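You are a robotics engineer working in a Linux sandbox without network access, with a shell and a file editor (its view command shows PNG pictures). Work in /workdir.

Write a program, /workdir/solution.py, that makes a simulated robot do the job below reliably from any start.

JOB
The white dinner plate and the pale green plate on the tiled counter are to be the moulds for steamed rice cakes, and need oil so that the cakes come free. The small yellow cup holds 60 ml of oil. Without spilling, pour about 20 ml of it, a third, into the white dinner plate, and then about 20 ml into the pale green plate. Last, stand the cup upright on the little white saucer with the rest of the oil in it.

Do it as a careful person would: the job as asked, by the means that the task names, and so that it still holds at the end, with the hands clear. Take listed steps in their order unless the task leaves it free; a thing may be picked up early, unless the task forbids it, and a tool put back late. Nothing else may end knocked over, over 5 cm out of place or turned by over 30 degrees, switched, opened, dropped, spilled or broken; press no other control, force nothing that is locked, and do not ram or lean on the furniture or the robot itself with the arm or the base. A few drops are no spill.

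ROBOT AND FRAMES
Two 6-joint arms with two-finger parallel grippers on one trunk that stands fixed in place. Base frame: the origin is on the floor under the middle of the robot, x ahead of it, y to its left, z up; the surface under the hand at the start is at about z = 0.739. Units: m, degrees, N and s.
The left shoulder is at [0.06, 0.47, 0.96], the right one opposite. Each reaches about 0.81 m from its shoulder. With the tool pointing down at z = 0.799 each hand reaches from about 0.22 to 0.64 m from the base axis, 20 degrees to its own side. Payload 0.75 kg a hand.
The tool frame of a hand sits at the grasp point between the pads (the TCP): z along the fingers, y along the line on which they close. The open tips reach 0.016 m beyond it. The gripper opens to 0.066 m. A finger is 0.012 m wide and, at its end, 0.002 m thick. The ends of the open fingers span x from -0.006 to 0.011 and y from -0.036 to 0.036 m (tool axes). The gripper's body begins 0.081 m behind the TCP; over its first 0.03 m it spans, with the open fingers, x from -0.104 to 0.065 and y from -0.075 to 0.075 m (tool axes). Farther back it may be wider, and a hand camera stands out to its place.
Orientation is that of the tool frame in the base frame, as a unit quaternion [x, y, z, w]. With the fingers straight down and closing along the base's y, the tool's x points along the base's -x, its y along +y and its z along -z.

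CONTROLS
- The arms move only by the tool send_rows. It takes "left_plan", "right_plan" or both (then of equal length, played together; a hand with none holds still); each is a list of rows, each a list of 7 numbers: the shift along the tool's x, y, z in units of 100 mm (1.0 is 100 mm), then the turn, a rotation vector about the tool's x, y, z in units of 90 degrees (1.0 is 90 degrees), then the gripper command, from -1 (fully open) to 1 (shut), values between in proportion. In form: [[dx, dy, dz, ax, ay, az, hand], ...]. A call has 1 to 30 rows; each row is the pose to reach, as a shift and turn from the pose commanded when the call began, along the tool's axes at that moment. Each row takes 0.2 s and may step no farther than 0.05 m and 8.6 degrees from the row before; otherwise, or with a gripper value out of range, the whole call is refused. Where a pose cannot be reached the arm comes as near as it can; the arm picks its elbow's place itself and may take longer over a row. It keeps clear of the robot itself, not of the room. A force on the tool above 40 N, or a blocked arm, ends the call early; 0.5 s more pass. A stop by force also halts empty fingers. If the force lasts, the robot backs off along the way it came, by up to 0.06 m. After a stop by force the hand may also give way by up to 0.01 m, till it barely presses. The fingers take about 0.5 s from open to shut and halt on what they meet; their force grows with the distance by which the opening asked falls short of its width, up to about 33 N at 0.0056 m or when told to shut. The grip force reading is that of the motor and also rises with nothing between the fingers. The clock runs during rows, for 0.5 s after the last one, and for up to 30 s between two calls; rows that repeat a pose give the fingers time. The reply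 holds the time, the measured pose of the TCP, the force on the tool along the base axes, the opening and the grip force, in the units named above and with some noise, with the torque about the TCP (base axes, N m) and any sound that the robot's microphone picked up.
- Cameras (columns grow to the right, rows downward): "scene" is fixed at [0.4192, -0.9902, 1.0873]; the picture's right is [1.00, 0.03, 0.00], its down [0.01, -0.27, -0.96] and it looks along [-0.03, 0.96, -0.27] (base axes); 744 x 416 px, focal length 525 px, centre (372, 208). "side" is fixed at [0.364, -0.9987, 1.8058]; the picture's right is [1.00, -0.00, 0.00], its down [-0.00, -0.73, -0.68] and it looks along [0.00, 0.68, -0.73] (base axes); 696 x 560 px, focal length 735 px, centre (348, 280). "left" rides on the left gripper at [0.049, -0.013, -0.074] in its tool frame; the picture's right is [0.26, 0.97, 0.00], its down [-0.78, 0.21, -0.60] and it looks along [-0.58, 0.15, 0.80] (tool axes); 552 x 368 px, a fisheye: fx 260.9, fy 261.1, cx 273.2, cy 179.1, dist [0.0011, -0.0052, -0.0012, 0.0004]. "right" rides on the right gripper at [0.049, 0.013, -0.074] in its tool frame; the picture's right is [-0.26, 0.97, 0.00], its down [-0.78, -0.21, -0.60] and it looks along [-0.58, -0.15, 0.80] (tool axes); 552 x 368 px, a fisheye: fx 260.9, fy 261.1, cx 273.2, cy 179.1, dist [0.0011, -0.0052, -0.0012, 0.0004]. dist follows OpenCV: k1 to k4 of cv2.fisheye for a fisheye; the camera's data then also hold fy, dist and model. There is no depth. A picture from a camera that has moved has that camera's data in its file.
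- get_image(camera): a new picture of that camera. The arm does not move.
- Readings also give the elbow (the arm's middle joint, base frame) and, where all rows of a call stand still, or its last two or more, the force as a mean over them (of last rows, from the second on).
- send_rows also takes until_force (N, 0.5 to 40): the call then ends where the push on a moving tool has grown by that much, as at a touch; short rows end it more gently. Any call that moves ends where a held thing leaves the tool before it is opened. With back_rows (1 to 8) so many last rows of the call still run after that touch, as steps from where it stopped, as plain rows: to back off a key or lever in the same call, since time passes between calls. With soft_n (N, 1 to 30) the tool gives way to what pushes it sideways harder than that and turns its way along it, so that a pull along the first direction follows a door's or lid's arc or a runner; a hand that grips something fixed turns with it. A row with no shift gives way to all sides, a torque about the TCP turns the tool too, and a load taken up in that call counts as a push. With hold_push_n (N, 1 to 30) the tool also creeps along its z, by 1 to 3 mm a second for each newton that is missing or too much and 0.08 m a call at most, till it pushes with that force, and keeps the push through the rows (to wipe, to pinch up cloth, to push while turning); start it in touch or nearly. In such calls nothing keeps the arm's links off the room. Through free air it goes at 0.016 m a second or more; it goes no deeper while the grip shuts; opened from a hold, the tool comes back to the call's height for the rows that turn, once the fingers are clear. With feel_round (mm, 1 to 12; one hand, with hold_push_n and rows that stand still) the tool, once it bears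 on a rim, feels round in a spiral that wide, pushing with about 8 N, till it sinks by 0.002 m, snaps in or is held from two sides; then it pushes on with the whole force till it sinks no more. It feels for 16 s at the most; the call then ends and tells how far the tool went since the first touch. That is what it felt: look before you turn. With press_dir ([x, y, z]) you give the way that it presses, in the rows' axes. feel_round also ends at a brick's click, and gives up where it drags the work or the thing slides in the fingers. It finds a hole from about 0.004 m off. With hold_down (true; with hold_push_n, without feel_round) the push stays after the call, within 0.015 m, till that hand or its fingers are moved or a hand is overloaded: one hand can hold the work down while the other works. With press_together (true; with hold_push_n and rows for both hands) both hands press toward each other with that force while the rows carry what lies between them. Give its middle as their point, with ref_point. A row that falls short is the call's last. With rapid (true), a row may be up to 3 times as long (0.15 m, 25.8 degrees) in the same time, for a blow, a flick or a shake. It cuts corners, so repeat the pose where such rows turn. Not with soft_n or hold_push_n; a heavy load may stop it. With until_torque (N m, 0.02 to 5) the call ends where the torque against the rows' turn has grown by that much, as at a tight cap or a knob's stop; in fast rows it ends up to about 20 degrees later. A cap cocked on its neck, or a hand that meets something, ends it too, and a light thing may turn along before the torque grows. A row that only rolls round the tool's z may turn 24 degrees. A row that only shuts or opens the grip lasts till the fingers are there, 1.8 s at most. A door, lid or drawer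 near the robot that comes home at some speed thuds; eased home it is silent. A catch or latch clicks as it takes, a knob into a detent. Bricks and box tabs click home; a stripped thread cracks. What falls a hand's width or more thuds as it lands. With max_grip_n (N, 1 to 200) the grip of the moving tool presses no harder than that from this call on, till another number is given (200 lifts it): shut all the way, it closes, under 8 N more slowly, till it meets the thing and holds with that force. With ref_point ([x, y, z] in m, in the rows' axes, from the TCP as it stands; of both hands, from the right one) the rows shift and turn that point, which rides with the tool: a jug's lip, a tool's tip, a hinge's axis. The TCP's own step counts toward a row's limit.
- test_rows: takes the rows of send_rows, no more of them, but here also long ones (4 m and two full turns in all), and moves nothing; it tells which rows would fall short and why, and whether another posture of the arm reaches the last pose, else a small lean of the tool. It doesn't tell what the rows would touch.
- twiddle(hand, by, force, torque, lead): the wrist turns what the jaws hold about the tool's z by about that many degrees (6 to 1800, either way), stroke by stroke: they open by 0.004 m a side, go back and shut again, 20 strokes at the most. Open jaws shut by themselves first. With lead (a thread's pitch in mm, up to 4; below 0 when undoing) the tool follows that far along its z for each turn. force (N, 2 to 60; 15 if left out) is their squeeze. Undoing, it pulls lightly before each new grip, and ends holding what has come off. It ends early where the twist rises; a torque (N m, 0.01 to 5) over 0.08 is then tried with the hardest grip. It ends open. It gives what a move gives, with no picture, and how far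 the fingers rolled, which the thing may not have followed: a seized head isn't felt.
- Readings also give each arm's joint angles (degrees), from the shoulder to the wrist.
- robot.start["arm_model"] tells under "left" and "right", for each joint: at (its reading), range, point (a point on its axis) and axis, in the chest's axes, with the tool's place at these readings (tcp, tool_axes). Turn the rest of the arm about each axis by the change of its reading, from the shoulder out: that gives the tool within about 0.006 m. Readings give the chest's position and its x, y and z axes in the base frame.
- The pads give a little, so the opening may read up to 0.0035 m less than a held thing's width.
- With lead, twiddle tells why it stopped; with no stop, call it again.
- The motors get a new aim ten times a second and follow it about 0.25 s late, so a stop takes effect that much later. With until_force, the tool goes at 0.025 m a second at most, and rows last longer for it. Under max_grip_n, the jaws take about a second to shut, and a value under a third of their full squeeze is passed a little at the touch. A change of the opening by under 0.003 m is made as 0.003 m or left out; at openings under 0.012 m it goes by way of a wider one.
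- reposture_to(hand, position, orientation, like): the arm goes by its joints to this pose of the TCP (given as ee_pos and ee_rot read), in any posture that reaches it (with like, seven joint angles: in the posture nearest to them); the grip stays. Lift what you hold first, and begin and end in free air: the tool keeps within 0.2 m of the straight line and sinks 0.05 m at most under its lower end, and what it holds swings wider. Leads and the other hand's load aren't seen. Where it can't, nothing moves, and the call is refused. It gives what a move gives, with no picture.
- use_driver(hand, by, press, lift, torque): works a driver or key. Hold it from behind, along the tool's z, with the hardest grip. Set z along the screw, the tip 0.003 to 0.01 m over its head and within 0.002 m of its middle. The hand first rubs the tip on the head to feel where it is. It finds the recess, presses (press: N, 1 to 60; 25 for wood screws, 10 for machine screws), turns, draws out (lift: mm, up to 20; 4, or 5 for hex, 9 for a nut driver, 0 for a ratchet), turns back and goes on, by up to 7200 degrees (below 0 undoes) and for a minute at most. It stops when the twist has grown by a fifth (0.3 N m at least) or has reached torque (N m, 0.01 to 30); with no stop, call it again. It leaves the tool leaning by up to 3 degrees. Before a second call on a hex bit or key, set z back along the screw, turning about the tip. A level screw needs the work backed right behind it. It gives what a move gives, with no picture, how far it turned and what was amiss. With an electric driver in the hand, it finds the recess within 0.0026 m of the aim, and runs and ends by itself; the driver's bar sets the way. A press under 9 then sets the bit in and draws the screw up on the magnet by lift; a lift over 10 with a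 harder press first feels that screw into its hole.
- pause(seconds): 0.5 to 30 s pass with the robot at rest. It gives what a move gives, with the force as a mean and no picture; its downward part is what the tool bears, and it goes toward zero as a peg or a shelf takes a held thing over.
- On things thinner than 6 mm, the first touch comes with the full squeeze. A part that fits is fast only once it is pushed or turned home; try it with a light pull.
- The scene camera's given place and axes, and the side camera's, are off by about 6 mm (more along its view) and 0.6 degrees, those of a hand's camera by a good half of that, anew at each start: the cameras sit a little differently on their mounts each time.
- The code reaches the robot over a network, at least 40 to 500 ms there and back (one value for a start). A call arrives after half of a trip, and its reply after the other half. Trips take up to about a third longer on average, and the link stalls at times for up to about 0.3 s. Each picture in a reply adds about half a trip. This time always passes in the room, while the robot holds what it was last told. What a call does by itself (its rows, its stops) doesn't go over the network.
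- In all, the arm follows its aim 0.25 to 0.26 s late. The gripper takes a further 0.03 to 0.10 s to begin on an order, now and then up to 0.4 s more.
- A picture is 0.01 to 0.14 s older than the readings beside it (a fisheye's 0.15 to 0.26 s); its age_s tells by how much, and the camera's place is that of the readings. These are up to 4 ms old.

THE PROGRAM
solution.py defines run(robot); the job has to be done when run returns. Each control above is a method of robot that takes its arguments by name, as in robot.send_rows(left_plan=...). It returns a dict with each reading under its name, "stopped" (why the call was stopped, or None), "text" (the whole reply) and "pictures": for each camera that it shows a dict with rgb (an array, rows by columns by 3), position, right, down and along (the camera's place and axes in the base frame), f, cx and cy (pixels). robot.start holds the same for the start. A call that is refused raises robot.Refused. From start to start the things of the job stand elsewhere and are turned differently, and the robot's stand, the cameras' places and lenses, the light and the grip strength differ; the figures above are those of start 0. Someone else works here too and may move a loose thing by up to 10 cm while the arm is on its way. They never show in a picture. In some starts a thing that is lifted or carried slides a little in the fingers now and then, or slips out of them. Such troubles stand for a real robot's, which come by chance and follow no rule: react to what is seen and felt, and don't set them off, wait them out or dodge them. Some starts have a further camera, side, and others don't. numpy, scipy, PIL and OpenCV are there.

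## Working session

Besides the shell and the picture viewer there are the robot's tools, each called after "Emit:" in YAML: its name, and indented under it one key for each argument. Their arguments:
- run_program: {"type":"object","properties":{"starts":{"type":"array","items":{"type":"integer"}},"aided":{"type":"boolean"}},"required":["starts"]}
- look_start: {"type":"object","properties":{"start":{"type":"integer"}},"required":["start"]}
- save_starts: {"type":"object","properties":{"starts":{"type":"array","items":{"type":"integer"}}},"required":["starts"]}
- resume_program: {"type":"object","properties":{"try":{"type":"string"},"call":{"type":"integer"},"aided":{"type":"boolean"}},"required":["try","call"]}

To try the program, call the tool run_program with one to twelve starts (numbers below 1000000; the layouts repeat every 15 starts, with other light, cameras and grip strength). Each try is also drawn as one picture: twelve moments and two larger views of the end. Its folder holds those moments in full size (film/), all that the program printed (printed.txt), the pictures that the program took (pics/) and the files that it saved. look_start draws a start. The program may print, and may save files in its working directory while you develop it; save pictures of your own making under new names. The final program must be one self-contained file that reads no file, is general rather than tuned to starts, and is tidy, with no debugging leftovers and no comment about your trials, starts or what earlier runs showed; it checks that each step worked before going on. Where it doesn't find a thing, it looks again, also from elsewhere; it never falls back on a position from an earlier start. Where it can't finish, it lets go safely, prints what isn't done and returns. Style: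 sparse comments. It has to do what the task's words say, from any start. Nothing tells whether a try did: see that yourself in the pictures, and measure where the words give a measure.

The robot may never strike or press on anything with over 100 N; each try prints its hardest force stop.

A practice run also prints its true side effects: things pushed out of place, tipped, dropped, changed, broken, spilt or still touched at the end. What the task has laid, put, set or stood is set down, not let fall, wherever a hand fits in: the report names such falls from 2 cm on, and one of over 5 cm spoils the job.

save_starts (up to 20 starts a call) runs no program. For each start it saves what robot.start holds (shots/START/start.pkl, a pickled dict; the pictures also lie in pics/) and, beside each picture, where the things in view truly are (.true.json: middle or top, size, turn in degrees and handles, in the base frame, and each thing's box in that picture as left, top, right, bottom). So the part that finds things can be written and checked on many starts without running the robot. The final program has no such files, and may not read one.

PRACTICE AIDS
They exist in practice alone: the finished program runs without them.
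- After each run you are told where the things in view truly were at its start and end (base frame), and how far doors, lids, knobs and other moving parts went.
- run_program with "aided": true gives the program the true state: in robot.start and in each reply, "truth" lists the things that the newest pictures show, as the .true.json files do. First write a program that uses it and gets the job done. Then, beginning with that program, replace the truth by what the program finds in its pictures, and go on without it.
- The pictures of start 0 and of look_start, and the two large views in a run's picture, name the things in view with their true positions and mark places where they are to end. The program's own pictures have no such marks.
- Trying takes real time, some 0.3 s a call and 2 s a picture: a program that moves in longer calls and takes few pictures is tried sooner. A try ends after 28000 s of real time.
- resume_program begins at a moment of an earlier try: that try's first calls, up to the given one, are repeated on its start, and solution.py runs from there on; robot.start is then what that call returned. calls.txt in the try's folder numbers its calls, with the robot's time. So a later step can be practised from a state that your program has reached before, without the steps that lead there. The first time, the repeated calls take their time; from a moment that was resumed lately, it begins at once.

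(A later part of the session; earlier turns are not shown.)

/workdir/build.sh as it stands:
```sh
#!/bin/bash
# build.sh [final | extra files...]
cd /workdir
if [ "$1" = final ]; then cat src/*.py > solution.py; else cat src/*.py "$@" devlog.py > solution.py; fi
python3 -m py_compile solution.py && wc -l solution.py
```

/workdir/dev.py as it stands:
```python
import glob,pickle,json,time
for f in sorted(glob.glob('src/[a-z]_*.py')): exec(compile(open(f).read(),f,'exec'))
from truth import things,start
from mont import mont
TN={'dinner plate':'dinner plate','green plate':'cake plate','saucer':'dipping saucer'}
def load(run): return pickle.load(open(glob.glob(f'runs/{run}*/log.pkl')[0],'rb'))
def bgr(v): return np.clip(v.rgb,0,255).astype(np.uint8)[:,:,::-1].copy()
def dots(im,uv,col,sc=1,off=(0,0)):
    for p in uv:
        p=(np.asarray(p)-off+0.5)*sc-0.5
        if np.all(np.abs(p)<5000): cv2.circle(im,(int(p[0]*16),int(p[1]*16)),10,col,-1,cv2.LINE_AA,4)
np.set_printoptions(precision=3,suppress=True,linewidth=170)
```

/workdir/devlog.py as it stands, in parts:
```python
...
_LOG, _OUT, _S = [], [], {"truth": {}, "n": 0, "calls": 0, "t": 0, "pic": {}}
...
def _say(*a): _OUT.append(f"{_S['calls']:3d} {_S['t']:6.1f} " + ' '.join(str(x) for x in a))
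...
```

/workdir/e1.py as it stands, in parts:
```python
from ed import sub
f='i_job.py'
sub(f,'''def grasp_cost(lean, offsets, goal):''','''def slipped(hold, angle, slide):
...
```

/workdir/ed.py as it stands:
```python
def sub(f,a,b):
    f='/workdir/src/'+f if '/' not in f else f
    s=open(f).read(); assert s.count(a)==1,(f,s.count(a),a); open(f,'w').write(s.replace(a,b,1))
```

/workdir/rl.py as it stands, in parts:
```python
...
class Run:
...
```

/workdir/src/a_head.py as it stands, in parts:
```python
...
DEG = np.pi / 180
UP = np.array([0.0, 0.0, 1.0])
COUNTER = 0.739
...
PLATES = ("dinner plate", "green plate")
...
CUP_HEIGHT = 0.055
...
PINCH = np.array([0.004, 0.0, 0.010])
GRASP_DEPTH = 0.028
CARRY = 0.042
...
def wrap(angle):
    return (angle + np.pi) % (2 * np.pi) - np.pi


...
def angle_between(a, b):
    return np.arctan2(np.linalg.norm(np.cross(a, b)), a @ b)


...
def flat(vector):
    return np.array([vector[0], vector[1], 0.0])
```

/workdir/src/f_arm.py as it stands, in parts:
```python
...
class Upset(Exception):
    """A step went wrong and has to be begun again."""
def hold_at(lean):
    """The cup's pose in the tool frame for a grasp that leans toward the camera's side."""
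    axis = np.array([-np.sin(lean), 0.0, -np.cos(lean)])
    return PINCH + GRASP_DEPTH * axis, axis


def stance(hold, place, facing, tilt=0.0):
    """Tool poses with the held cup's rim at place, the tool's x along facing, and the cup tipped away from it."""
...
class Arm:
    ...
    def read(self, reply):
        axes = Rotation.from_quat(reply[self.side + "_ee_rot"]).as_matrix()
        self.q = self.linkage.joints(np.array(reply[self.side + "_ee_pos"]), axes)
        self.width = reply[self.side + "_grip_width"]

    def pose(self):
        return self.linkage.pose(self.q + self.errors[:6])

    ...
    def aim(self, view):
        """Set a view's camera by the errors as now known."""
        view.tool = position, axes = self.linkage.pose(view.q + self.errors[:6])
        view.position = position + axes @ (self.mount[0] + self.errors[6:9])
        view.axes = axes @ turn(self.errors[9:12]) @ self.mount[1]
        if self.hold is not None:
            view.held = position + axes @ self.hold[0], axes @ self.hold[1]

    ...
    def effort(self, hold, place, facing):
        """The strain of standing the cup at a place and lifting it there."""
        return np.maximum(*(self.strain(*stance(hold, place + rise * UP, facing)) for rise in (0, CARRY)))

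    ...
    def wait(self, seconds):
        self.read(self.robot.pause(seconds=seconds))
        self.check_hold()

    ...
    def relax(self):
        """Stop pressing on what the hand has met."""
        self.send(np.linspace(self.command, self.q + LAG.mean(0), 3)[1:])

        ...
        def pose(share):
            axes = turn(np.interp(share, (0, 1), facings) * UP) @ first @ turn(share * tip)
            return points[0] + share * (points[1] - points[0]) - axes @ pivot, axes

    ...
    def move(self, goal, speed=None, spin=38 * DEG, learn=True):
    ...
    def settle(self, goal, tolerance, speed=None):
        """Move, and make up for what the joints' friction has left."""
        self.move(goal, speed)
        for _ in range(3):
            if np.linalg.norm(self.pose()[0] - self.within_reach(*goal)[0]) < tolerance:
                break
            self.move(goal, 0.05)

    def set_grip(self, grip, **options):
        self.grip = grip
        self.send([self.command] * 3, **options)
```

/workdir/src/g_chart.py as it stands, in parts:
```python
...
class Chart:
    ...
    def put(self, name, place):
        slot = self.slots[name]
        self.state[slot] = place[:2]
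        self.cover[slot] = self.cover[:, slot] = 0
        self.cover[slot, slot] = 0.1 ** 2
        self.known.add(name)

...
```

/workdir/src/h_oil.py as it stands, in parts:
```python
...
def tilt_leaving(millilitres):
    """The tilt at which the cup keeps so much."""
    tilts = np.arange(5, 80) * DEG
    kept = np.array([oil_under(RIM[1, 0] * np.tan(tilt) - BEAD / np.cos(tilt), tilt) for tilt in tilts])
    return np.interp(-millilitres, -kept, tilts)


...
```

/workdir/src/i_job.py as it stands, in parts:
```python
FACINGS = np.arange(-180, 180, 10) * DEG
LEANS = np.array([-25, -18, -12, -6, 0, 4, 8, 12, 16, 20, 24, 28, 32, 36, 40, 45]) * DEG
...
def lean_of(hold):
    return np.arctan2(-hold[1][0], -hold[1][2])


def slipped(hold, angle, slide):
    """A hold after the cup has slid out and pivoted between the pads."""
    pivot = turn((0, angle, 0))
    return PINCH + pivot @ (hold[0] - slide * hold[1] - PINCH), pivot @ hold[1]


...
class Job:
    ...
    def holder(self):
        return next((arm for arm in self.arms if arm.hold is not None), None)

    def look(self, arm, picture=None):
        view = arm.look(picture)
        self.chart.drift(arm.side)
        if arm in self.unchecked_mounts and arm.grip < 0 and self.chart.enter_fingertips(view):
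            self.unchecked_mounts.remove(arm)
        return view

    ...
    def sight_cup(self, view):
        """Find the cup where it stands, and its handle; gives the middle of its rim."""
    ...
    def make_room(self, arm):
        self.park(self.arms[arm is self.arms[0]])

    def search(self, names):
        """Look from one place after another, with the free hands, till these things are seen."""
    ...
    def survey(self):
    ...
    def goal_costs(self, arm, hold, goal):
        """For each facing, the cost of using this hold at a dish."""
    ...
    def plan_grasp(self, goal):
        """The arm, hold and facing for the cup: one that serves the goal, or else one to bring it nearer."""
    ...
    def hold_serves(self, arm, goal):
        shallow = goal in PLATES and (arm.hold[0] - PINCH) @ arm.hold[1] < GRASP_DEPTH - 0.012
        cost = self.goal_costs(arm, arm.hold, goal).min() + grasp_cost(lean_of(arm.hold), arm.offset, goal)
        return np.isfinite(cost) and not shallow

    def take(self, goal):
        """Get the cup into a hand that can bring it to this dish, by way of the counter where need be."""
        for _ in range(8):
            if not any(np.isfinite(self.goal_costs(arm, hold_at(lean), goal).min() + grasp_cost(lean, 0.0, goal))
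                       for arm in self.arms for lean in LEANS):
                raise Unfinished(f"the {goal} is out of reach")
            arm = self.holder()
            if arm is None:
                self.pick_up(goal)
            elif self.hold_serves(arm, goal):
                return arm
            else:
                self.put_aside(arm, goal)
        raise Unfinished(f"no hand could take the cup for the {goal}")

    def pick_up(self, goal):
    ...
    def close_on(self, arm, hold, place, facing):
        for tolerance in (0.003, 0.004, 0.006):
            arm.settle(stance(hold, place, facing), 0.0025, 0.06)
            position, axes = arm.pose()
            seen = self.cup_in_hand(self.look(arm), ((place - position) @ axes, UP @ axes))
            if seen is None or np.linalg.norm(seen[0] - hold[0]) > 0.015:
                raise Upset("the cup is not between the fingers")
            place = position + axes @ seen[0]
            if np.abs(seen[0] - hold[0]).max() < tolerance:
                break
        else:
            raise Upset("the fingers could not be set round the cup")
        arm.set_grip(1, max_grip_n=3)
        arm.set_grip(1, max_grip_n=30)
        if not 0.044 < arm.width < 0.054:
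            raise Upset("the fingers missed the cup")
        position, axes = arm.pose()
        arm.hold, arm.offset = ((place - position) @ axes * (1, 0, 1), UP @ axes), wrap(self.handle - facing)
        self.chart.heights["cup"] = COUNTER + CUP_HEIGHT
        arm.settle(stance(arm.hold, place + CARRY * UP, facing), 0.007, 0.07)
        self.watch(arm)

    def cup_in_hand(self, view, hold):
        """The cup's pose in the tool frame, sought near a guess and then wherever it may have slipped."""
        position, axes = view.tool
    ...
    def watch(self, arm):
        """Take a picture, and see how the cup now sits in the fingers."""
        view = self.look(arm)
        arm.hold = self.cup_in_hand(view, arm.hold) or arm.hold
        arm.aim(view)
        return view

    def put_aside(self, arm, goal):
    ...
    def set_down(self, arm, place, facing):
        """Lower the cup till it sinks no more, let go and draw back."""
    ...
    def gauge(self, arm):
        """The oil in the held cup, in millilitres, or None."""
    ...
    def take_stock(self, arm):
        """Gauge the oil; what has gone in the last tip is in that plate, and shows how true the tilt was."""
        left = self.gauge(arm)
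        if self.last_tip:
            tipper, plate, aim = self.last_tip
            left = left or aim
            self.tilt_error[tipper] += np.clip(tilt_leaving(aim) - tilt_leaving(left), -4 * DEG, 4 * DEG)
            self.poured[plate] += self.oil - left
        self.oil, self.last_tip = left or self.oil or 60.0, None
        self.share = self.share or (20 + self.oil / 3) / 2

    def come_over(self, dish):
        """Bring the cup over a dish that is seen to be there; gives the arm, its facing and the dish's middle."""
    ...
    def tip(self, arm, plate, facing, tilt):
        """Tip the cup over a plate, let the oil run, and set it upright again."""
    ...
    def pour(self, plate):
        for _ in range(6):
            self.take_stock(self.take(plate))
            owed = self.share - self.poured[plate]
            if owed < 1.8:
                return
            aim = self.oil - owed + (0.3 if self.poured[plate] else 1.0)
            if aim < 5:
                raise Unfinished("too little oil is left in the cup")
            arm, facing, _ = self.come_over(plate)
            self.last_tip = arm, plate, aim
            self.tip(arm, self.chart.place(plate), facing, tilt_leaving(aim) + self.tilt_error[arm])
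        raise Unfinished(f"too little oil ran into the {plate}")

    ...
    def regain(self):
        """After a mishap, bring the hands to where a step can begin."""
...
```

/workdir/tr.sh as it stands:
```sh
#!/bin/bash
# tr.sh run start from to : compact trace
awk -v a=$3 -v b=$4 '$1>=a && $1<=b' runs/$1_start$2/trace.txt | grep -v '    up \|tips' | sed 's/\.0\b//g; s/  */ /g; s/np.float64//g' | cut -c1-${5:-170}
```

```bash
cd /workdir && cat > t42.py <<'EOF'
from rl import *
import sys
rows=[]
for d in sorted(glob.glob(sys.argv[1])):
    r=Run(d[5:]); C=[e for e in r.log if e['kind']=='call']
    for i,e in enumerate(C):
        if e['kw'].get('max_grip_n')==30:
            h='left' if 'left_plan' in e['kw'] else 'right'
            a,b,c,l=C[i-3]['reply'],C[i-1]['reply'],e['reply'],C[i+1]['reply']
            cup=lambda q:next((np.array(x['centre']) for x in q.get('truth',[]) if x['name']=='small cup'),np.full(3,np.nan))
            rise=l[h+'_ee_pos'][2]-c[h+'_ee_pos'][2]; cr=cup(l)[2]-cup(c)[2]
            rows.append((d[5:],e['call'],h[0],rise-cr>.01,b[h+'_grip_width']*1e3,c[h+'_grip_width']*1e3,l[h+'_grip_width']*1e3,b[h+'_grasp_force'],c[h+'_grasp_force'],l[h+'_grasp_force'],rise*1e3,cr*1e3,(cup(c)[2]-.767)*1e3,(c[h+'_ee_pos'][2]-a[h+'_ee_pos'][2])*1e3,c['t']-b['t'],*c[h+'_ft_force'],l['stopped']))
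print('w3 w30 wlift f3 f30 flift rise cuprise cupz0 sink dt fx fy fz')
for x in rows:
    if x[3]: print(x[:3],np.round(x[4:-1],1),(x[-1] or '')[:18])
G=np.array([x[4:-1] for x in rows if not x[3]])
print(len(G)); print(np.round(np.nanpercentile(G,[5,50,95],axis=0),1))
EOF
python3 t42.py 'runs/01[34]*'
```

```text
w3 w30 wlift f3 f30 flift rise cuprise cupz0 sink dt fx fy fz
('013_start15', 12, 'r') [49.1 48.6 50.2  2.8 22.9 23.9 44.1 13.   0.  -2.7  1.6  0.8  0.5  5.5] 
('013_start18', 65, 'l') [49.2 48.4 50.   2.7 28.4 30.3 42.  10.   0.  -3.9  1.2 -2.4  1.9  3.4] 
('013_start23', 60, 'l') [ 49.9  49.5   0.    3.7  31.2  25.5  45.8 -11.    1.    0.    1.3  -7.4  11.8   1.6] stopped in row 7 (
('014_start15', 112, 'r') [48.9 48.3 50.2  2.5 22.9 23.4 45.5  8.   0.  -2.7  1.6  0.   0.8  5.7] 
('014_start15', 152, 'r') [49.4 48.6 50.2  3.3 22.1 24.4 45.  15.   0.  -1.   1.6 -0.2  1.1  6.7] 
('014_start18', 184, 'r') [50.  49.2 50.   3.8 28.4 30.  45.8 27.   0.   2.7  1.2 -1.2 -3.2 -1. ] 
('014_start19', 55, 'l') [48.8 48.2  0.   3.9 30.7 24.9 48.3  0.   0.   0.5  1.6 -5.3  7.   0.8] stopped in row 7 (
('014_start19', 151, 'l') [48.9 48.2  0.   3.4 30.9 24.9 47.2  0.   0.  -2.4  1.6 -7.1  9.5  5.3] stopped in row 7 (
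81
[[ 48.8  48.2  48.2   2.2  22.2  22.4  40.9  41.    0.   -3.6   1.1  -8.9 -12.1  -0.5]
 [ 49.1  48.4  48.4   3.1  27.1  27.1  44.8  44.    0.   -1.5   1.3  -0.9   1.3   4.8]
 [ 49.6  49.2  49.2   4.4  31.4  31.5  48.5  48.    0.    0.9   1.7   7.7  11.6   7.1]]
```

```bash
cd /workdir && cat > exp_cycles.py <<'EOF'

def run(robot):
    job = Job(robot)
    job.survey()
    arm, hold, facing = job.plan_grasp("dinner plate")
    tally = []
    try:
        job.pick_up("dinner plate")
    except Upset:
        job.regain(); job.pick_up("dinner plate")
    arm = job.holder(); facing = arm.facing(); lean = lean_of(arm.hold)
    lean = LEANS[np.argmin(np.abs(LEANS - lean))]
    position, axes = arm.pose()
    job.set_down(arm, flat(position + axes @ arm.hold[0]) + (COUNTER + CUP_HEIGHT) * UP, facing)
    place = job.sight_cup(job.look(arm))
    def cup_z(): return _S['truth']['small cup']['centre'][2]
    for n in range(24):
        force, depth, speed = [(10, 0.028, 0.07), (200, 0.040, 0.07), (30, 0.028, 0.02)][n % 3]
        axis = hold_at(lean)[1]; hold = PINCH + depth * axis, axis
        try:
            for tolerance in (0.003, 0.004, 0.006):
                arm.settle(stance(hold, place, facing), 0.003, 0.06)
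                position, axes = arm.pose()
                seen = job.cup_in_hand(job.look(arm), ((place - position) @ axes, UP @ axes))
                if seen is None: raise Upset('unseen')
                place = position + axes @ seen[0]
                if np.abs(seen[0] - hold[0]).max() < tolerance: break
            arm.set_grip(1, max_grip_n=3)
            arm.set_grip(1, max_grip_n=force)
            position, axes = arm.pose()
            arm.hold, arm.offset = ((place - position) @ axes * (1, 0, 1), UP @ axes), wrap(job.handle - facing)
            z0, c0 = position[2], cup_z()
            arm.settle(stance(arm.hold, place + CARRY * UP, facing), 0.007, speed)
            slid = arm.pose()[0][2] - z0 - cup_z() + c0
            tally.append(f"{'abc'[n % 3]}{slid * 1e3:.0f}" if slid > 0.004 else '.')
            _say('CYCLE', n, tally[-1])
            if slid > 0.004:
                job.watch(arm)
                job.set_down(arm, place, facing)
                place = job.sight_cup(job.look(arm))
            else:
                arm.move(stance(arm.hold, place + 0.006 * UP, facing), 0.05, learn=False)
                arm.move(stance(arm.hold, place - 0.004 * UP, facing), 0.02, learn=False)
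                arm.relax()
                arm.hold = None
                arm.set_grip(-1, max_grip_n=2)
        except Upset as e:
            tally.append('abc'[n % 3] + ('OUT' if 'slipped' in str(e) else '?'))
            _say('CYCLE', n, tally[-1])
            if arm.hold is not None: break
            job.regain()
            place = job.sight_cup(job.look(arm))
        if place is None: break
    print(' '.join(tally))
EOF
./build.sh exp_cycles.py
```

```text
1460 solution.py
```

Emit:
run_program:
  starts: [15,18,19,23,6,17,22,25,26]
  aided: true

```text
start 15: the program ran to its end; ended at 527 s after 261 calls; force stops 0; side effects: none; picture: runs/015_start15/film.png
truly, at the start (base frame, m): small cup middle [0.337, -0.14, 0.767], turned 101.0 degrees; dinner plate middle [0.422, -0.357, 0.749], turned 127.0 degrees; cake plate middle [0.422, 0.204, 0.75], turned -81.0 degrees; dipping saucer middle [0.608, -0.127, 0.75], turned -36.0 degrees; plastic colander middle [0.666, 0.17, 0.774], turned -90.0 degrees; steel dipper middle [0.752, -0.188, 1.262], turned 0.0 degrees; bag of garlic middle [0.689, 0.272, 1.16], turned -90.0 degrees; hand towel middle [0.762, -0.281, 1.187], its own corners [[0.739, -0.235, 1.139], [0.756, -0.346, 1.051], [0.766, -0.278, 1.367], [0.781, -0.236, 1.13]], 19% lying open
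truly, at the end (base frame, m): small cup middle [0.34, -0.138, 0.767], turned 100.0 degrees; dinner plate middle [0.422, -0.357, 0.749], turned 127.0 degrees; cake plate middle [0.422, 0.204, 0.75], turned -81.0 degrees; dipping saucer middle [0.608, -0.127, 0.75], turned -36.0 degrees; rice bowl middle [0.562, 0.425, 0.765], turned -60.0 degrees; bag of garlic middle [0.689, 0.272, 1.16], turned -90.0 degrees; infrared hob dial middle [0.41, 0.649, 0.769], turned to 0.0 degrees (shut 0.0, open 180.0); seasoning tub middle [0.62, 0.395, 1.331], turned -90.0 degrees; glass pot lid middle [0.695, 0.478, 0.843], turned -90.0 degrees; dish rag middle [0.692, -0.372, 0.763], its own corners [[0.717, -0.283, 0.742], [0.711, -0.419, 0.742], [0.731, -0.432, 0.844], [0.581, -0.3, 0.743]], 43% lying open; small steel pot middle [0.695, 0.478, 0.78], turned -55.0 degrees; plastic colander middle [0.666, 0.17, 0.774], turned -90.0 degrees
truly, parts that move: kitchen tap spout turns from -45 (shut) to 25 (open) degrees: 0 at the start, 0 to 0 on the way, 0 at the end; infrared hob dial turns from 0 (shut) to 180 (open) degrees: 0 at the start, 0 to 0 on the way, 0 at the end
. . . . . . . . . . . . . . c7 . . . . . . . . .
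poured {'dinner plate': 0.0, 'green plate': 0.0} left None t 527.2 real 2465 []

start 18: the program ran to its end; ended at 470 s after 319 calls; force stops 0; side effects: spilled 7 ml or g; yellow cup is still touched; something was spilt; picture: runs/015_start18/film.png
truly, at the start (base frame, m): small cup middle [0.398, 0.016, 0.767], turned -11.0 degrees; dinner plate middle [0.448, -0.342, 0.749], turned 66.0 degrees; cake plate middle [0.451, 0.213, 0.75], turned 9.0 degrees; dipping saucer middle [0.621, -0.14, 0.75], turned -78.0 degrees; dish rag middle [0.692, -0.372, 0.763], its own corners [[0.717, -0.283, 0.742], [0.711, -0.419, 0.742], [0.731, -0.432, 0.844], [0.581, -0.3, 0.743]], 43% lying open; steel dipper middle [0.752, -0.188, 1.262], turned 0.0 degrees; hand towel middle [0.762, -0.281, 1.187], its own corners [[0.739, -0.235, 1.139], [0.756, -0.346, 1.051], [0.766, -0.278, 1.367], [0.781, -0.236, 1.13]], 19% lying open; plastic colander middle [0.666, 0.17, 0.774], turned -90.0 degrees; bag of garlic middle [0.689, 0.272, 1.16], turned -90.0 degrees; round serving tray middle [0.77, -0.577, 0.99], turned -90.0 degrees; kitchen tap spout middle [0.686, -0.66, 0.976], turned to 0.0 degrees (shut -45.0, open 25.0)
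truly, at the end (base frame, m): small cup middle [0.404, 0.055, 0.767], turned -9.0 degrees; dinner plate middle [0.448, -0.342, 0.749], turned 66.0 degrees; cake plate middle [0.451, 0.213, 0.75], turned 9.0 degrees; dipping saucer middle [0.621, -0.14, 0.75], turned -78.0 degrees; plastic colander middle [0.666, 0.17, 0.774], turned -90.0 degrees; rice bowl middle [0.562, 0.425, 0.765], turned -60.0 degrees; bag of garlic middle [0.689, 0.272, 1.16], turned -90.0 degrees; infrared hob dial middle [0.41, 0.649, 0.769], turned to 0.0 degrees (shut 0.0, open 180.0); seasoning tub middle [0.62, 0.395, 1.331], turned -90.0 degrees; glass pot lid middle [0.695, 0.478, 0.843], turned -90.0 degrees; small steel pot middle [0.695, 0.478, 0.78], turned -55.0 degrees
truly, parts that move: kitchen tap spout turns from -45 (shut) to 25 (open) degrees: 0 at the start, 0 to 0 on the way, 0 at the end; infrared hob dial turns from 0 (shut) to 180 (open) degrees: 0 at the start, 0 to 0 on the way, 0 at the end
. . . . . cOUT . . . . b34 . aOUT . . a36 . . . b36 . . . b?
poured {'dinner plate': 0.0, 'green plate': 0.0} left None t 470.1 real 2890 ["!! send_rows {'stopped': 'stopped in row 15 (right hand): the held thing left t", "EXC follow Upset('the cup slipped out of the fingers')", "!! send_rows {'stopped': 'stopped in row 7 (right hand): the held thing left th", "EXC follow Upset('the cup slipped out of the fingers')", "!! send_rows {'right hand out of reach, approached as far as the arm can': 'row"]

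start 19: the program ran to its end; ended at 522 s after 263 calls; force stops 0; side effects: none; picture: runs/015_start19/film.png
truly, at the start (base frame, m): small cup middle [0.368, 0.082, 0.767], turned 162.0 degrees; dinner plate middle [0.408, -0.206, 0.749], turned -171.0 degrees; cake plate middle [0.418, 0.266, 0.75], turned 27.0 degrees; dipping saucer middle [0.515, 0.011, 0.75], turned 16.0 degrees; steel dipper middle [0.752, -0.088, 1.262], turned 0.0 degrees
truly, at the end (base frame, m): small cup middle [0.374, 0.066, 0.767], turned 162.0 degrees; dinner plate middle [0.408, -0.206, 0.749], turned -171.0 degrees; cake plate middle [0.418, 0.266, 0.75], turned 27.0 degrees; dipping saucer middle [0.515, 0.011, 0.75], turned 16.0 degrees; plastic colander middle [0.666, 0.27, 0.774], turned -90.0 degrees; kitchen tap spout middle [0.686, -0.56, 0.976], turned to 0.0 degrees (shut -45.0, open 25.0); kitchen tap lever middle [0.679, -0.527, 0.788], turned to 0.0 degrees (shut 0.0, open 50.0); round serving tray middle [0.77, -0.477, 0.99], turned -90.0 degrees; dish rag middle [0.692, -0.272, 0.763], its own corners [[0.717, -0.183, 0.742], [0.711, -0.319, 0.742], [0.731, -0.332, 0.844], [0.581, -0.2, 0.743]], 43% lying open
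truly, parts that move: kitchen tap spout turns from -45 (shut) to 25 (open) degrees: 0 at the start, 0 to 0 on the way, 0 at the end; kitchen tap lever turns from 0 (shut) to 50 (open) degrees: 0 at the start, 0 to 0 on the way, 0 at the end
. . . . . . . . . aOUT . c27 . . . . . . . . . . . .
poured {'dinner plate': 0.0, 'green plate': 0.0} left None t 521.5 real 2554 ["!! send_rows {'stopped': 'stopped in row 7 (left hand): the held thing left the", "EXC follow Upset('the cup slipped out of the fingers')"]

start 23: the program ran to its end; ended at 514 s after 285 calls; force stops 0; side effects: spilled 19 ml or g; something was spilt; picture: runs/015_start23/film.png
truly, at the start (base frame, m): small cup middle [0.409, -0.042, 0.767], turned 118.0 degrees; dinner plate middle [0.423, -0.271, 0.749], turned 59.0 degrees; cake plate middle [0.367, 0.127, 0.75], turned 83.0 degrees; dipping saucer middle [0.58, -0.016, 0.75], turned -153.0 degrees; plastic colander middle [0.666, 0.27, 0.774], turned -90.0 degrees
truly, at the end (base frame, m): small cup middle [0.451, -0.019, 0.767], turned 119.0 degrees; dinner plate middle [0.423, -0.271, 0.749], turned 59.0 degrees; cake plate middle [0.367, 0.127, 0.75], turned 83.0 degrees; dipping saucer middle [0.58, -0.016, 0.75], turned -153.0 degrees; bag of garlic middle [0.689, 0.372, 1.16], turned -90.0 degrees; dish rag middle [0.692, -0.271, 0.763], its own corners [[0.717, -0.183, 0.742], [0.711, -0.319, 0.742], [0.732, -0.331, 0.844], [0.581, -0.2, 0.743]], 43% lying open; rice bowl middle [0.562, 0.525, 0.765], turned -60.0 degrees; plastic colander middle [0.666, 0.27, 0.774], turned -90.0 degrees; glass pot lid middle [0.695, 0.578, 0.843], turned -90.0 degrees; hand towel middle [0.766, 0.185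, 1.158], its own corners [[0.751, 0.25, 1.059], [0.764, 0.118, 1.107], [0.775, 0.128, 1.069], [0.785, 0.246, 1.107]], 17% lying open
truly, parts that move: kitchen tap spout turns from -45 (shut) to 25 (open) degrees: 0 at the start, 0 to 0 on the way, 0 at the end; kitchen tap lever turns from 0 (shut) to 50 (open) degrees: 0 at the start, 0 to 0 on the way, 0 at the end
. . . . . . . . . a4 b41 . . . . . . . . . . . b35 .
poured {'dinner plate': 0.0, 'green plate': 0.0} left None t 513.5 real 2674 []

start 6: the program ran to its end; ended at 281 s after 167 calls; force stops 1, the hardest at 40 N; side effects: spilled 5 ml or g; yellow cup is still touched; something was spilt; picture: runs/015_start6/film.png
truly, at the start (base frame, m): small cup middle [0.534, 0.099, 0.767], turned 161.0 degrees; dinner plate middle [0.488, -0.203, 0.749], turned 131.0 degrees; cake plate middle [0.41, 0.287, 0.75], turned 84.0 degrees; dipping saucer middle [0.666, 0.119, 0.75], turned 168.0 degrees; bag of garlic middle [0.739, 0.422, 1.16], turned -90.0 degrees
truly, at the end (base frame, m): small cup middle [0.542, 0.094, 0.778], turned 154.0 degrees; dinner plate middle [0.488, -0.203, 0.749], turned 131.0 degrees; cake plate middle [0.41, 0.287, 0.75], turned 84.0 degrees; dipping saucer middle [0.666, 0.119, 0.75], turned 168.0 degrees; plastic colander middle [0.716, 0.32, 0.774], turned -90.0 degrees; dish rag middle [0.742, -0.222, 0.763], its own corners [[0.767, -0.133, 0.742], [0.761, -0.269, 0.742], [0.782, -0.282, 0.844], [0.631, -0.15, 0.743]], 43% lying open; kitchen tap spout middle [0.736, -0.51, 0.976], turned to 0.0 degrees (shut -45.0, open 25.0); kitchen tap lever middle [0.729, -0.477, 0.788], turned to 0.0 degrees (shut 0.0, open 50.0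); round serving tray middle [0.82, -0.427, 0.99], turned -90.0 degrees
truly, parts that move: kitchen tap spout turns from -45 (shut) to 25 (open) degrees: 0 at the start, 0 to 0 on the way, 0 at the end; kitchen tap lever turns from 0 (shut) to 50 (open) degrees: 0 at the start, 0 to 0 on the way, 0 at the end
. . . . . . . . . . . c13 c?
poured {'dinner plate': 0.0, 'green plate': 0.0} left None t 281.3 real 1794 ["!! send_rows {'stopped': 'stopped in row 7 (left hand): the held thing left the", "EXC follow Upset('the cup slipped out of the fingers')", "!! send_rows {'stopped': 'stopped in row 5 (left hand): the force on the tool p", "EXC follow Upset('the left arm was stopped (stopped in row 5 (left hand): the f"]

start 17: the program ran to its end; ended at 425 s after 266 calls; force stops 0; side effects: none; picture: runs/015_start17/film.png
truly, at the start (base frame, m): small cup middle [0.353, 0.077, 0.767], turned 161.0 degrees; dinner plate middle [0.409, -0.139, 0.749], turned -173.0 degrees; cake plate middle [0.393, 0.28, 0.75], turned -117.0 degrees; dipping saucer middle [0.613, 0.052, 0.75], turned 10.0 degrees; bag of garlic middle [0.689, 0.422, 1.16], turned -90.0 degrees; plastic colander middle [0.666, 0.32, 0.774], turned -90.0 degrees; hand towel middle [0.766, 0.235, 1.158], its own corners [[0.751, 0.3, 1.059], [0.764, 0.168, 1.107], [0.775, 0.178, 1.069], [0.785, 0.296, 1.107]], 17% lying open; dish rag middle [0.692, -0.221, 0.763], its own corners [[0.717, -0.133, 0.742], [0.711, -0.269, 0.742], [0.732, -0.281, 0.844], [0.581, -0.15, 0.743]], 43% lying open; steel dipper middle [0.752, -0.038, 1.262], turned 0.0 degrees
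truly, at the end (base frame, m): small cup middle [0.374, 0.063, 0.767], turned 158.0 degrees; dinner plate middle [0.409, -0.139, 0.749], turned -173.0 degrees; cake plate middle [0.393, 0.28, 0.75], turned -117.0 degrees; dipping saucer middle [0.613, 0.052, 0.75], turned 10.0 degrees; kitchen tap spout middle [0.686, -0.51, 0.976], turned to 0.0 degrees (shut -45.0, open 25.0); plastic colander middle [0.666, 0.32, 0.774], turned -90.0 degrees; kitchen tap lever middle [0.679, -0.477, 0.788], turned to 0.0 degrees (shut 0.0, open 50.0); round serving tray middle [0.77, -0.427, 0.99], turned -90.0 degrees; dish rag middle [0.692, -0.221, 0.763], its own corners [[0.717, -0.133, 0.742], [0.711, -0.269, 0.742], [0.732, -0.281, 0.844], [0.581, -0.15, 0.743]], 43% lying open
truly, parts that move: kitchen tap spout turns from -45 (shut) to 25 (open) degrees: 0 at the start, 0 to 0 on the way, 0 at the end; kitchen tap lever turns from 0 (shut) to 50 (open) degrees: 0 at the start, 0 to 0 on the way, 0 at the end
. . . . . . . . . . . . . . . . . . . . . . . .
poured {'dinner plate': 0.0, 'green plate': 0.0} left None t 424.7 real 2130 []

start 22: the program ran to its end; ended at 398 s after 262 calls; force stops 0; side effects: none; picture: runs/015_start22/film.png
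truly, at the start (base frame, m): small cup middle [0.418, -0.025, 0.767], turned 64.0 degrees; dinner plate middle [0.436, -0.226, 0.749], turned 153.0 degrees; cake plate middle [0.435, 0.277, 0.75], turned -160.0 degrees; dipping saucer middle [0.538, 0.0, 0.75], turned -36.0 degrees; bag of garlic middle [0.689, 0.372, 1.16], turned -90.0 degrees
truly, at the end (base frame, m): small cup middle [0.424, 0.018, 0.767], turned 65.0 degrees; dinner plate middle [0.436, -0.226, 0.749], turned 153.0 degrees; cake plate middle [0.435, 0.277, 0.75], turned -160.0 degrees; dipping saucer middle [0.538, 0.0, 0.75], turned -36.0 degrees; bag of garlic middle [0.689, 0.372, 1.16], turned -90.0 degrees; rice bowl middle [0.562, 0.525, 0.765], turned -60.0 degrees; plastic colander middle [0.666, 0.27, 0.774], turned -90.0 degrees; dish rag middle [0.692, -0.272, 0.763], its own corners [[0.717, -0.183, 0.742], [0.711, -0.319, 0.742], [0.731, -0.332, 0.844], [0.581, -0.2, 0.743]], 43% lying open; glass pot lid middle [0.695, 0.578, 0.843], turned -90.0 degrees
truly, parts that move: kitchen tap spout turns from -45 (shut) to 25 (open) degrees: 0 at the start, 0 to 0 on the way, 0 at the end; kitchen tap lever turns from 0 (shut) to 50 (open) degrees: 0 at the start, 0 to 0 on the way, 0 at the end
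. . . . . . . . . . . . . . . . . . . . . . . .
poured {'dinner plate': 0.0, 'green plate': 0.0} left None t 398.0 real 2250 []

start 25: the program ran to its end; ended at 632 s after 358 calls; force stops 0; side effects: spilled 3 ml or g; something was spilt; picture: runs/015_start25/film.png
truly, at the start (base frame, m): small cup middle [0.418, 0.035, 0.767], turned -17.0 degrees; dinner plate middle [0.407, -0.204, 0.749], turned -26.0 degrees; cake plate middle [0.418, 0.261, 0.75], turned 167.0 degrees; dipping saucer middle [0.587, 0.091, 0.75], turned 84.0 degrees; bag of garlic middle [0.689, 0.422, 1.16], turned -90.0 degrees; hand towel middle [0.766, 0.235, 1.158], its own corners [[0.751, 0.3, 1.059], [0.764, 0.168, 1.107], [0.775, 0.178, 1.069], [0.785, 0.296, 1.107]], 17% lying open; plastic colander middle [0.666, 0.32, 0.774], turned -90.0 degrees
truly, at the end (base frame, m): small cup middle [0.419, 0.055, 0.767], turned 24.0 degrees; dinner plate middle [0.407, -0.204, 0.749], turned -26.0 degrees; cake plate middle [0.418, 0.261, 0.75], turned 167.0 degrees; dipping saucer middle [0.587, 0.091, 0.75], turned 84.0 degrees; bag of garlic middle [0.689, 0.422, 1.16], turned -90.0 degrees; plastic colander middle [0.666, 0.32, 0.774], turned -90.0 degrees; rice bowl middle [0.562, 0.575, 0.765], turned -60.0 degrees; dish rag middle [0.692, -0.221, 0.763], its own corners [[0.717, -0.133, 0.742], [0.711, -0.269, 0.742], [0.732, -0.281, 0.844], [0.581, -0.15, 0.743]], 43% lying open; seasoning tub middle [0.62, 0.545, 1.331], turned -90.0 degrees; hand towel middle [0.766, 0.235, 1.158], its own corners [[0.751, 0.3, 1.059], [0.764, 0.168, 1.107], [0.775, 0.178, 1.069], [0.785, 0.296, 1.107]], 17% lying open
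truly, parts that move: kitchen tap spout turns from -45 (shut) to 25 (open) degrees: 0 at the start, 0 to 0 on the way, 0 at the end; kitchen tap lever turns from 0 (shut) to 50 (open) degrees: 0 at the start, 0 to 0 on the way, 0 at the end
. . . a24 . . . . . . . . . . . . . . . . . . . c32
poured {'dinner plate': 0.0, 'green plate': 0.0} left None t 631.0 real 3352 ["!! send_rows {'stopped': 'stopped in row 7 (right hand): the held thing left th", "EXC follow Upset('the cup slipped out of the fingers')"]

start 26: the program ran to its end; ended at 441 s after 289 calls; force stops 0; side effects: spilled 4 ml or g; something was spilt; picture: runs/015_start26/film.png
truly, at the start (base frame, m): small cup middle [0.446, -0.022, 0.767], turned -98.0 degrees; dinner plate middle [0.421, -0.263, 0.749], turned 77.0 degrees; cake plate middle [0.393, 0.226, 0.75], turned 143.0 degrees; dipping saucer middle [0.612, -0.154, 0.75], turned 91.0 degrees; bag of garlic middle [0.689, 0.322, 1.16], turned -90.0 degrees; steel dipper middle [0.752, -0.138, 1.262], turned 0.0 degrees; plastic colander middle [0.666, 0.22, 0.774], turned -90.0 degrees; hand towel middle [0.766, 0.135, 1.158], its own corners [[0.751, 0.199, 1.059], [0.764, 0.067, 1.107], [0.775, 0.078, 1.069], [0.785, 0.195, 1.107]], 17% lying open
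truly, at the end (base frame, m): small cup middle [0.457, 0.005, 0.767], turned -105.0 degrees; dinner plate middle [0.421, -0.263, 0.749], turned 77.0 degrees; cake plate middle [0.393, 0.226, 0.75], turned 143.0 degrees; dipping saucer middle [0.612, -0.154, 0.75], turned 91.0 degrees; plastic colander middle [0.666, 0.22, 0.774], turned -90.0 degrees; bag of garlic middle [0.689, 0.322, 1.16], turned -90.0 degrees; rice bowl middle [0.562, 0.475, 0.765], turned -60.0 degrees; glass pot lid middle [0.695, 0.528, 0.843], turned -90.0 degrees; dish rag middle [0.692, -0.322, 0.763], its own corners [[0.717, -0.233, 0.742], [0.711, -0.369, 0.742], [0.731, -0.382, 0.844], [0.581, -0.25, 0.743]], 43% lying open; infrared hob dial middle [0.41, 0.699, 0.769], turned to 0.0 degrees (shut 0.0, open 180.0); small steel pot middle [0.695, 0.528, 0.78], turned -55.0 degrees
truly, parts that move: kitchen tap spout turns from -45 (shut) to 25 (open) degrees: 0 at the start, 0 to 0 on the way, 0 at the end; kitchen tap lever turns from 0 (shut) to 50 (open) degrees: 0 at the start, 0 to 0 on the way, 0 at the end; infrared hob dial turns from 0 (shut) to 180 (open) degrees: 0 at the start, 0 to 0 on the way, 0 at the end
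. . . . . . . b38 . . b37 . . . . aOUT . . . . . . . .
poured {'dinner plate': 0.0, 'green plate': 0.0} left None t 441.1 real 2704 ["!! send_rows {'stopped': 'stopped in row 7 (right hand): the held thing left th", "EXC follow Upset('the cup slipped out of the fingers')"]
```

```bash
cd /workdir && ./build.sh && cat > t43.py <<'EOF'
from rl import *
import sys,re
for d in sorted(glob.glob(sys.argv[1])):
    r=Run(d[5:]); C={e['call']:e for e in r.log if e['kind']=='call'}
    L=open(d+'/trace.txt').read().split('\n')
    def lean(l): return float(re.findall(r"'\[(-?[\d.]+) (-?[\d.]+)\]'",l)[0][0])
    for i,l in enumerate(L):
        if ' TIP ' not in l: continue
        c=int(l.split()[0]); m=re.search(r'(\w+) facing (\S+) tilt (\S+) oil (\S+) err (\S+)',l).groups()
        tl=[]
        for k in range(c+1,c+7):
            if C[k]['name']=='get_image': break
            t=[x for x in C[k]['reply'].get('truth',[]) if x['name']=='small cup']
            tl.append((C[k]['name'][0],t and t[0].get('tilt')))
        pre=[x for x in L[:i] if 'in hand (' in x][-1]; post=[x for x in L[i:] if 'in hand (' in x][0]
        left=float(re.search(r'oil (\S+)',[x for x in L[i:] if 'STOCK' in x][0]).group(1))
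        print(d[9:],c,m[0][0],'f',m[1],'cmd',m[2],'true',' '.join(f'{a}{b}' for a,b in tl),'| oil',m[3],'->',left,f'model tilt {tilt_leaving(left)/DEG:.1f}','| lean',-lean(pre),'->',-lean(post))
EOF
python3 t43.py 'runs/013*'
```

```text
1406 solution.py
start15 41 r f -30 cmd 43.3 true s1 s39 p39 s3 p3 | oil 58.6 -> 43.3 model tilt 39.5 | lean -0.2 -> -3.5
start15 50 r f -30 cmd 47.8 true s1 s48 p48 s0 p0 | oil 43.3 -> 34.8 model tilt 48.1 | lean -3.6 -> -3.7
start15 86 l f 70 cmd 62.2 true s1 s62 p62 s1 p1 | oil 36.6 -> 19.6 model tilt 60.6 | lean -0.7 -> -0.6
start15 95 l f 70 cmd 64.5 true s1 s64 p64 s5 p5 | oil 19.6 -> 17.5 model tilt 62.6 | lean -0.7 -> -5.0
start17 45 r f -60 cmd 42.9 true s0 s43 p43 s0 p0 | oil 59.0 -> 40.6 model tilt 42.5 | lean 8.4 -> 8.3
start17 82 l f 20 cmd 57.8 true s1 s57 p57 s1 p1 | oil 41.8 -> 25.0 model tilt 56.1 | lean 4.5 -> 4.4
start17 91 l f 20 cmd 60.1 true s0 s59 p59 s1 p1 | oil 25.0 -> 22.8 model tilt 57.9 | lean 4.2 -> 4.3
start18 21 r f -30 cmd 43.3 true s0 s42 p42 s0 p1 | oil 58.6 -> 41.1 model tilt 41.9 | lean -6.4 -> -6.4
start18 30 r f -30 cmd 45.4 true s1 s44 p44 s0 p0 | oil 41.1 -> 39.2 model tilt 43.9 | lean -6.4 -> -6.4
start18 93 l f 20 cmd 59.0 true s0 s57 p58 s1 p1 | oil 40.2 -> 23.3 model tilt 57.5 | lean 0.2 -> -0.3
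start18 102 l f 20 cmd 61.2 true s0 s61 p61 s1 p1 | oil 23.3 -> 20.0 model tilt 60.3 | lean -0.4 -> -0.5
start19 43 r f -80 cmd 42.8 true s0 s42 p42 s1 p1 | oil 59.2 -> 40.6 model tilt 42.5 | lean 4.3 -> 4.4
start19 79 l f 20 cmd 57.7 true s0 s57 p57 s1 p1 | oil 41.9 -> 25.3 model tilt 55.8 | lean 0.3 -> 0.4
start19 88 l f 20 cmd 60.2 true s1 s59 p59 s1 p1 | oil 25.3 -> 22.7 model tilt 58.0 | lean 0.3 -> 0.4
start20 19 r f 0 cmd 41.1 true s1 s38 p38 s3 p3 | oil 61.1 -> 44.6 model tilt 38.0 | lean -12.3 -> -14.2
start20 50 r f -10 cmd 44.9 true s0 s44 p45 s1 p1 | oil 44.6 -> 39.9 model tilt 43.2 | lean 0.5 -> 0.5
start20 87 l f 90 cmd 58.5 true s0 s59 p59 s0 p0 | oil 41.2 -> 22.9 model tilt 57.8 | lean -7.8 -> -7.8
start20 96 l f 80 cmd 59.9 true s1 s57 p57 s6 p6 | oil 22.9 -> 24.0 model tilt 56.9 | lean -7.5 -> -11.7
start20 105 l f 70 cmd 62.1 true s1 s57 p57 s4 p4 | oil 24.0 -> 24.0 model tilt 56.9 | lean -12.0 -> -14.6
start20 136 l f 70 cmd 64.3 true s0 s64 p64 s0 p1 | oil 24.0 -> 17.3 model tilt 62.7 | lean 4.5 -> 4.6
start22 20 r f -10 cmd 41.9 true s1 s41 p41 s1 p1 | oil 60.1 -> 41.0 model tilt 42.0 | lean 0.0 -> 0.1
start22 54 l f 20 cmd 57.2 true s1 s56 p56 s1 p1 | oil 42.6 -> 25.5 model tilt 55.6 | lean 0.5 -> 0.4
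start22 63 l f 20 cmd 59.4 true s1 s59 p59 s2 p2 | oil 25.5 -> 22.7 model tilt 58.0 | lean 0.5 -> 0.5
start23 19 r f -20 cmd 41.7 true s0 s41 p41 s2 p2 | oil 60.4 -> 42.5 model tilt 40.4 | lean 4.1 -> 3.0
start23 28 r f -20 cmd 43.8 true s0 s43 p43 s0 p1 | oil 42.5 -> 40.9 model tilt 42.1 | lean 2.8 -> 2.9
start24 21 r f 0 cmd 42.9 true s1 s42 p42 s1 p1 | oil 59.0 -> 39.1 model tilt 44.0 | lean -11.9 -> -11.6
start24 55 l f 30 cmd 57.9 true s1 s58 p58 s1 p2 | oil 41.6 -> 23.9 model tilt 57.0 | lean -0.1 -> -0.3
start24 64 l f 30 cmd 59.4 true s1 s59 p59 s2 p2 | oil 23.9 -> 23.2 model tilt 57.5 | lean -0.3 -> -0.4
```

```bash
cd /workdir && ./tr.sh 015 6 152 170 200; python3 rl.py 015_start6 "[$(grep ' pic ' runs/015_start6/trace.txt | tail -3 | awk '{printf "%s,",$4}')]" 3 0.8
```

```text
152 248.9 move left n=7 to [585 62 804] err [-1.2 0.9 1] [0.3 0 -0] q [-39 19 32 2 51 3] lead [-0.1 2 -0.5 0.1 0.2 0] w 0.0486
152 248.9 CYCLE 10 .
153 251.2 move left n=8 to [585 62 768] err [-1.6 -0.5 -2.9] [0.2 0.2 -0.1] q [-39 15 32 1 47 3] lead [0 -0.6 -0 -0.3 -0.3 0.5] w 0.0486
154 253.2 move left n=6 to [585 62 758] err [0.1 -1.5 4.3] [-0.3 -0.2 -0.2] q [-39 14 32 1 47 3] lead [0.1 -1.2 -0.1 -0.1 -0.3 0.2] w 0.0486
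157 257.4 move left n=3 to [584 62 776] err [-3.4 1.3 -9.3] [0.5 0.8 -0.1] q [-39 15 32 1 49 3] lead [0 2 0.2 0.2 0.2 -0.1] w 0.066
158 258.9 move left n=4 to [584 62 776] err [-0.5 0.7 -2.3] [0 0.4 -0.1] q [-39 15 31 1 49 3] lead [-0.1 1.9 0.2 0.7 -0.1 -0.3] w 0.066
159 258.9 pic 28 left run ([0.572, 0.069, 0.767], 154, 0)
159 258.9 in hand ('[-8.5 -1.1 -17.8]', '[-23.1 -0.1]') guess [-9 -0.3 -17.4] [-23 -0.2]
162 267.5 move left n=15 to [584 61 818] err [0.1 0.9 1.7] [0.3 0.2 0] q [-39 19 30 2 54 2] lead [-0.1 2.7 0.5 -0.1 -0.6 0.3] w 0.0499
162 267.5 CYCLE 11 c13
163 267.5 pic 29 left watch ([0.574, 0.068, 0.8], 155, 16)
163 267.5 in hand ('[1.2 -0.4 -11.8]', '[-7.1 -1.1]') guess [-6.6 -0 -15.2] [-23.3 0.2]
163 267.5 SET DOWN [584 61 793]
164 270.8 move left n=8 to [553 85 795] err [-0.1 -0.5 -2.2] [-0 0.3 -0.3] q [-39 9 12 1 79 3] lead [0 0.1 1.7 -0 -0.8 0.1] w 0.0499
165 275.1 move left n=18 to [553 85 791] err [2.3 -2.5 10.5] [-0.8 -0.4 0.2] q [-38 10 11 1 79 3] lead [-0 2.8 2.4 0.3 -1.5 -0] w 0.0499
166 279.7 move left n=18 to [553 85 787] err [0.5 0.7 -5.6] [0.2 -0.2 -0.3] q [-39 9 14 1 77 3] lead [-0.1 -0.5 -0.1 0.2 0.4 0.2] w 0.0499
167 281.3 !! send_rows {'stopped': 'stopped in row 5 (left hand): the force on the tool passed its limit at 40 N (the readings are from after the stop); the commanded pose is now the measured one', 's
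167 281.3 EXC follow Upset('the left arm was stopped (stopped in row 5 (left hand): the force on the tool passed its limit at 40 N (the readings are from after the stop); the commanded pose is now the
167 281.3 CYCLE 11 c?
167 281.3 END real 1794
```

View /workdir/v/m.png

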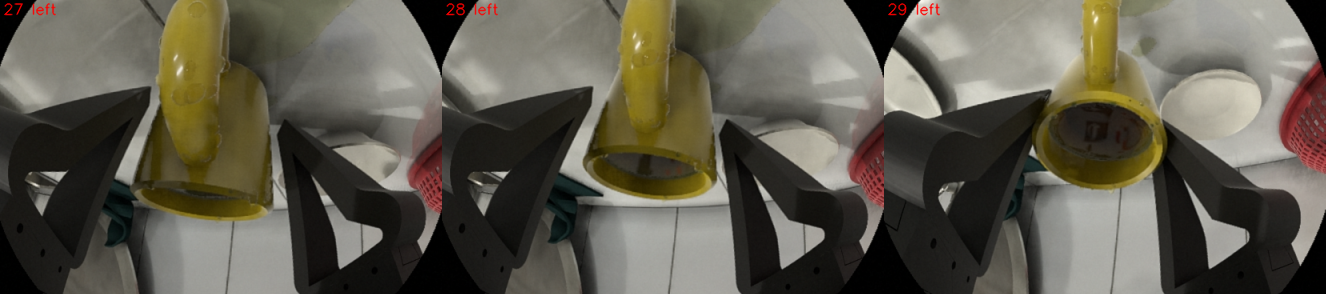

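```bash
cd /workdir && cat > e3.py <<'EOF'
from ed import sub
f='i_job.py'
sub(f,'''def slipped(hold, angle, slide):''','''def is_shallow(hold):
    return (hold[0] - PINCH) @ hold[1] < GRASP_DEPTH - 0.012


def slipped(hold, angle, slide):''')
sub(f,'''        shallow = goal in PLATES and (arm.hold[0] - PINCH) @ arm.hold[1] < GRASP_DEPTH - 0.012
''','')
sub(f,'''        return np.isfinite(cost) and not shallow
''','''        return np.isfinite(cost) and not is_shallow(arm.hold)
''')
sub(f,'''        for _ in range(8):
            if not any(''','''        for _ in range(10):
            if not any(''')
sub(f,'''        arm.settle(stance(arm.hold, place + CARRY * UP, facing), 0.007, 0.07)
        self.watch(arm)
''','''        arm.settle(stance(arm.hold, place + CARRY * UP, facing), 0.007, 0.07)
        self.watch(arm)
        if is_shallow(arm.hold) and np.isfinite(arm.effort(arm.hold, place, facing)):
            self.set_down(arm, place, facing)
''')
sub(f,'''        """Take a picture, and see how the cup now sits in the fingers."""
        view = self.look(arm)
        arm.hold = self.cup_in_hand(view, arm.hold) or arm.hold
        arm.aim(view)
        return view
''','''        """Take a picture, see how the cup now sits in the fingers, and right it if it leans."""
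        view = self.look(arm)
        arm.hold = self.cup_in_hand(view, arm.hold) or arm.hold
        arm.aim(view)
        if angle_between(view.held[1], UP) > 6 * DEG:
            arm.move(stance(arm.hold, view.held[0], arm.facing()))
        return view
''')
sub(f,'''            tipper, plate, aim = self.last_tip
            left = left or aim
            self.tilt_error[tipper] += np.clip(tilt_leaving(aim) - tilt_leaving(left), -4 * DEG, 4 * DEG)
''','''            tipper, hold, plate, aim = self.last_tip
            left = left or aim
            if arm is tipper and angle_between(hold[1], arm.hold[1]) < 1.5 * DEG:
                self.tilt_error[arm] += np.clip(tilt_leaving(aim) - tilt_leaving(left), -3 * DEG, 3 * DEG)
''')
sub(f,'''            self.last_tip = arm, plate, aim
''','''            self.last_tip = arm, arm.hold, plate, aim
''')
EOF
python3 e3.py; cat > exp_gauge.py <<'EOF'

def run(robot):
    job = Job(robot)
    job.survey()
    def g(arm, tag): print(tag, arm.side, round(job.gauge(arm), 1), end='; ')
    def series(arm):
        g(arm, 'after'); arm.wait(10); g(arm, '+10'); arm.wait(30); g(arm, '+40')
    def pour(plate, aim, fake):
        arm = job.take(plate)
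        job.oil = job.gauge(arm); print('before', arm.side, round(job.oil, 1), end='; ')
        if fake is None: arm, facing, place = job.come_over(plate)
        else:
            job.make_room(arm); job.chart.put(plate, np.array(fake)); place = job.chart.place(plate)
            facing = FACINGS[(job.goal_costs(arm, arm.hold, plate) + 0.05 * (1 - np.cos(FACINGS - arm.facing()))).argmin()]
        job.tip(arm, place, facing, tilt_leaving(aim))
        series(arm)
    if job.chart.place("cup")[1] > 0.04:
        job.pick_up("dinner plate"); g(job.holder(), 'full')
        pour("dinner plate", 40, (0.39, 0.04, 0))
    else:
        pour("dinner plate", 40, None)
        pour("green plate", 20, (0.39, 0.05, 0))
EOF
./build.sh exp_gauge.py
```

```text
1436 solution.py
```

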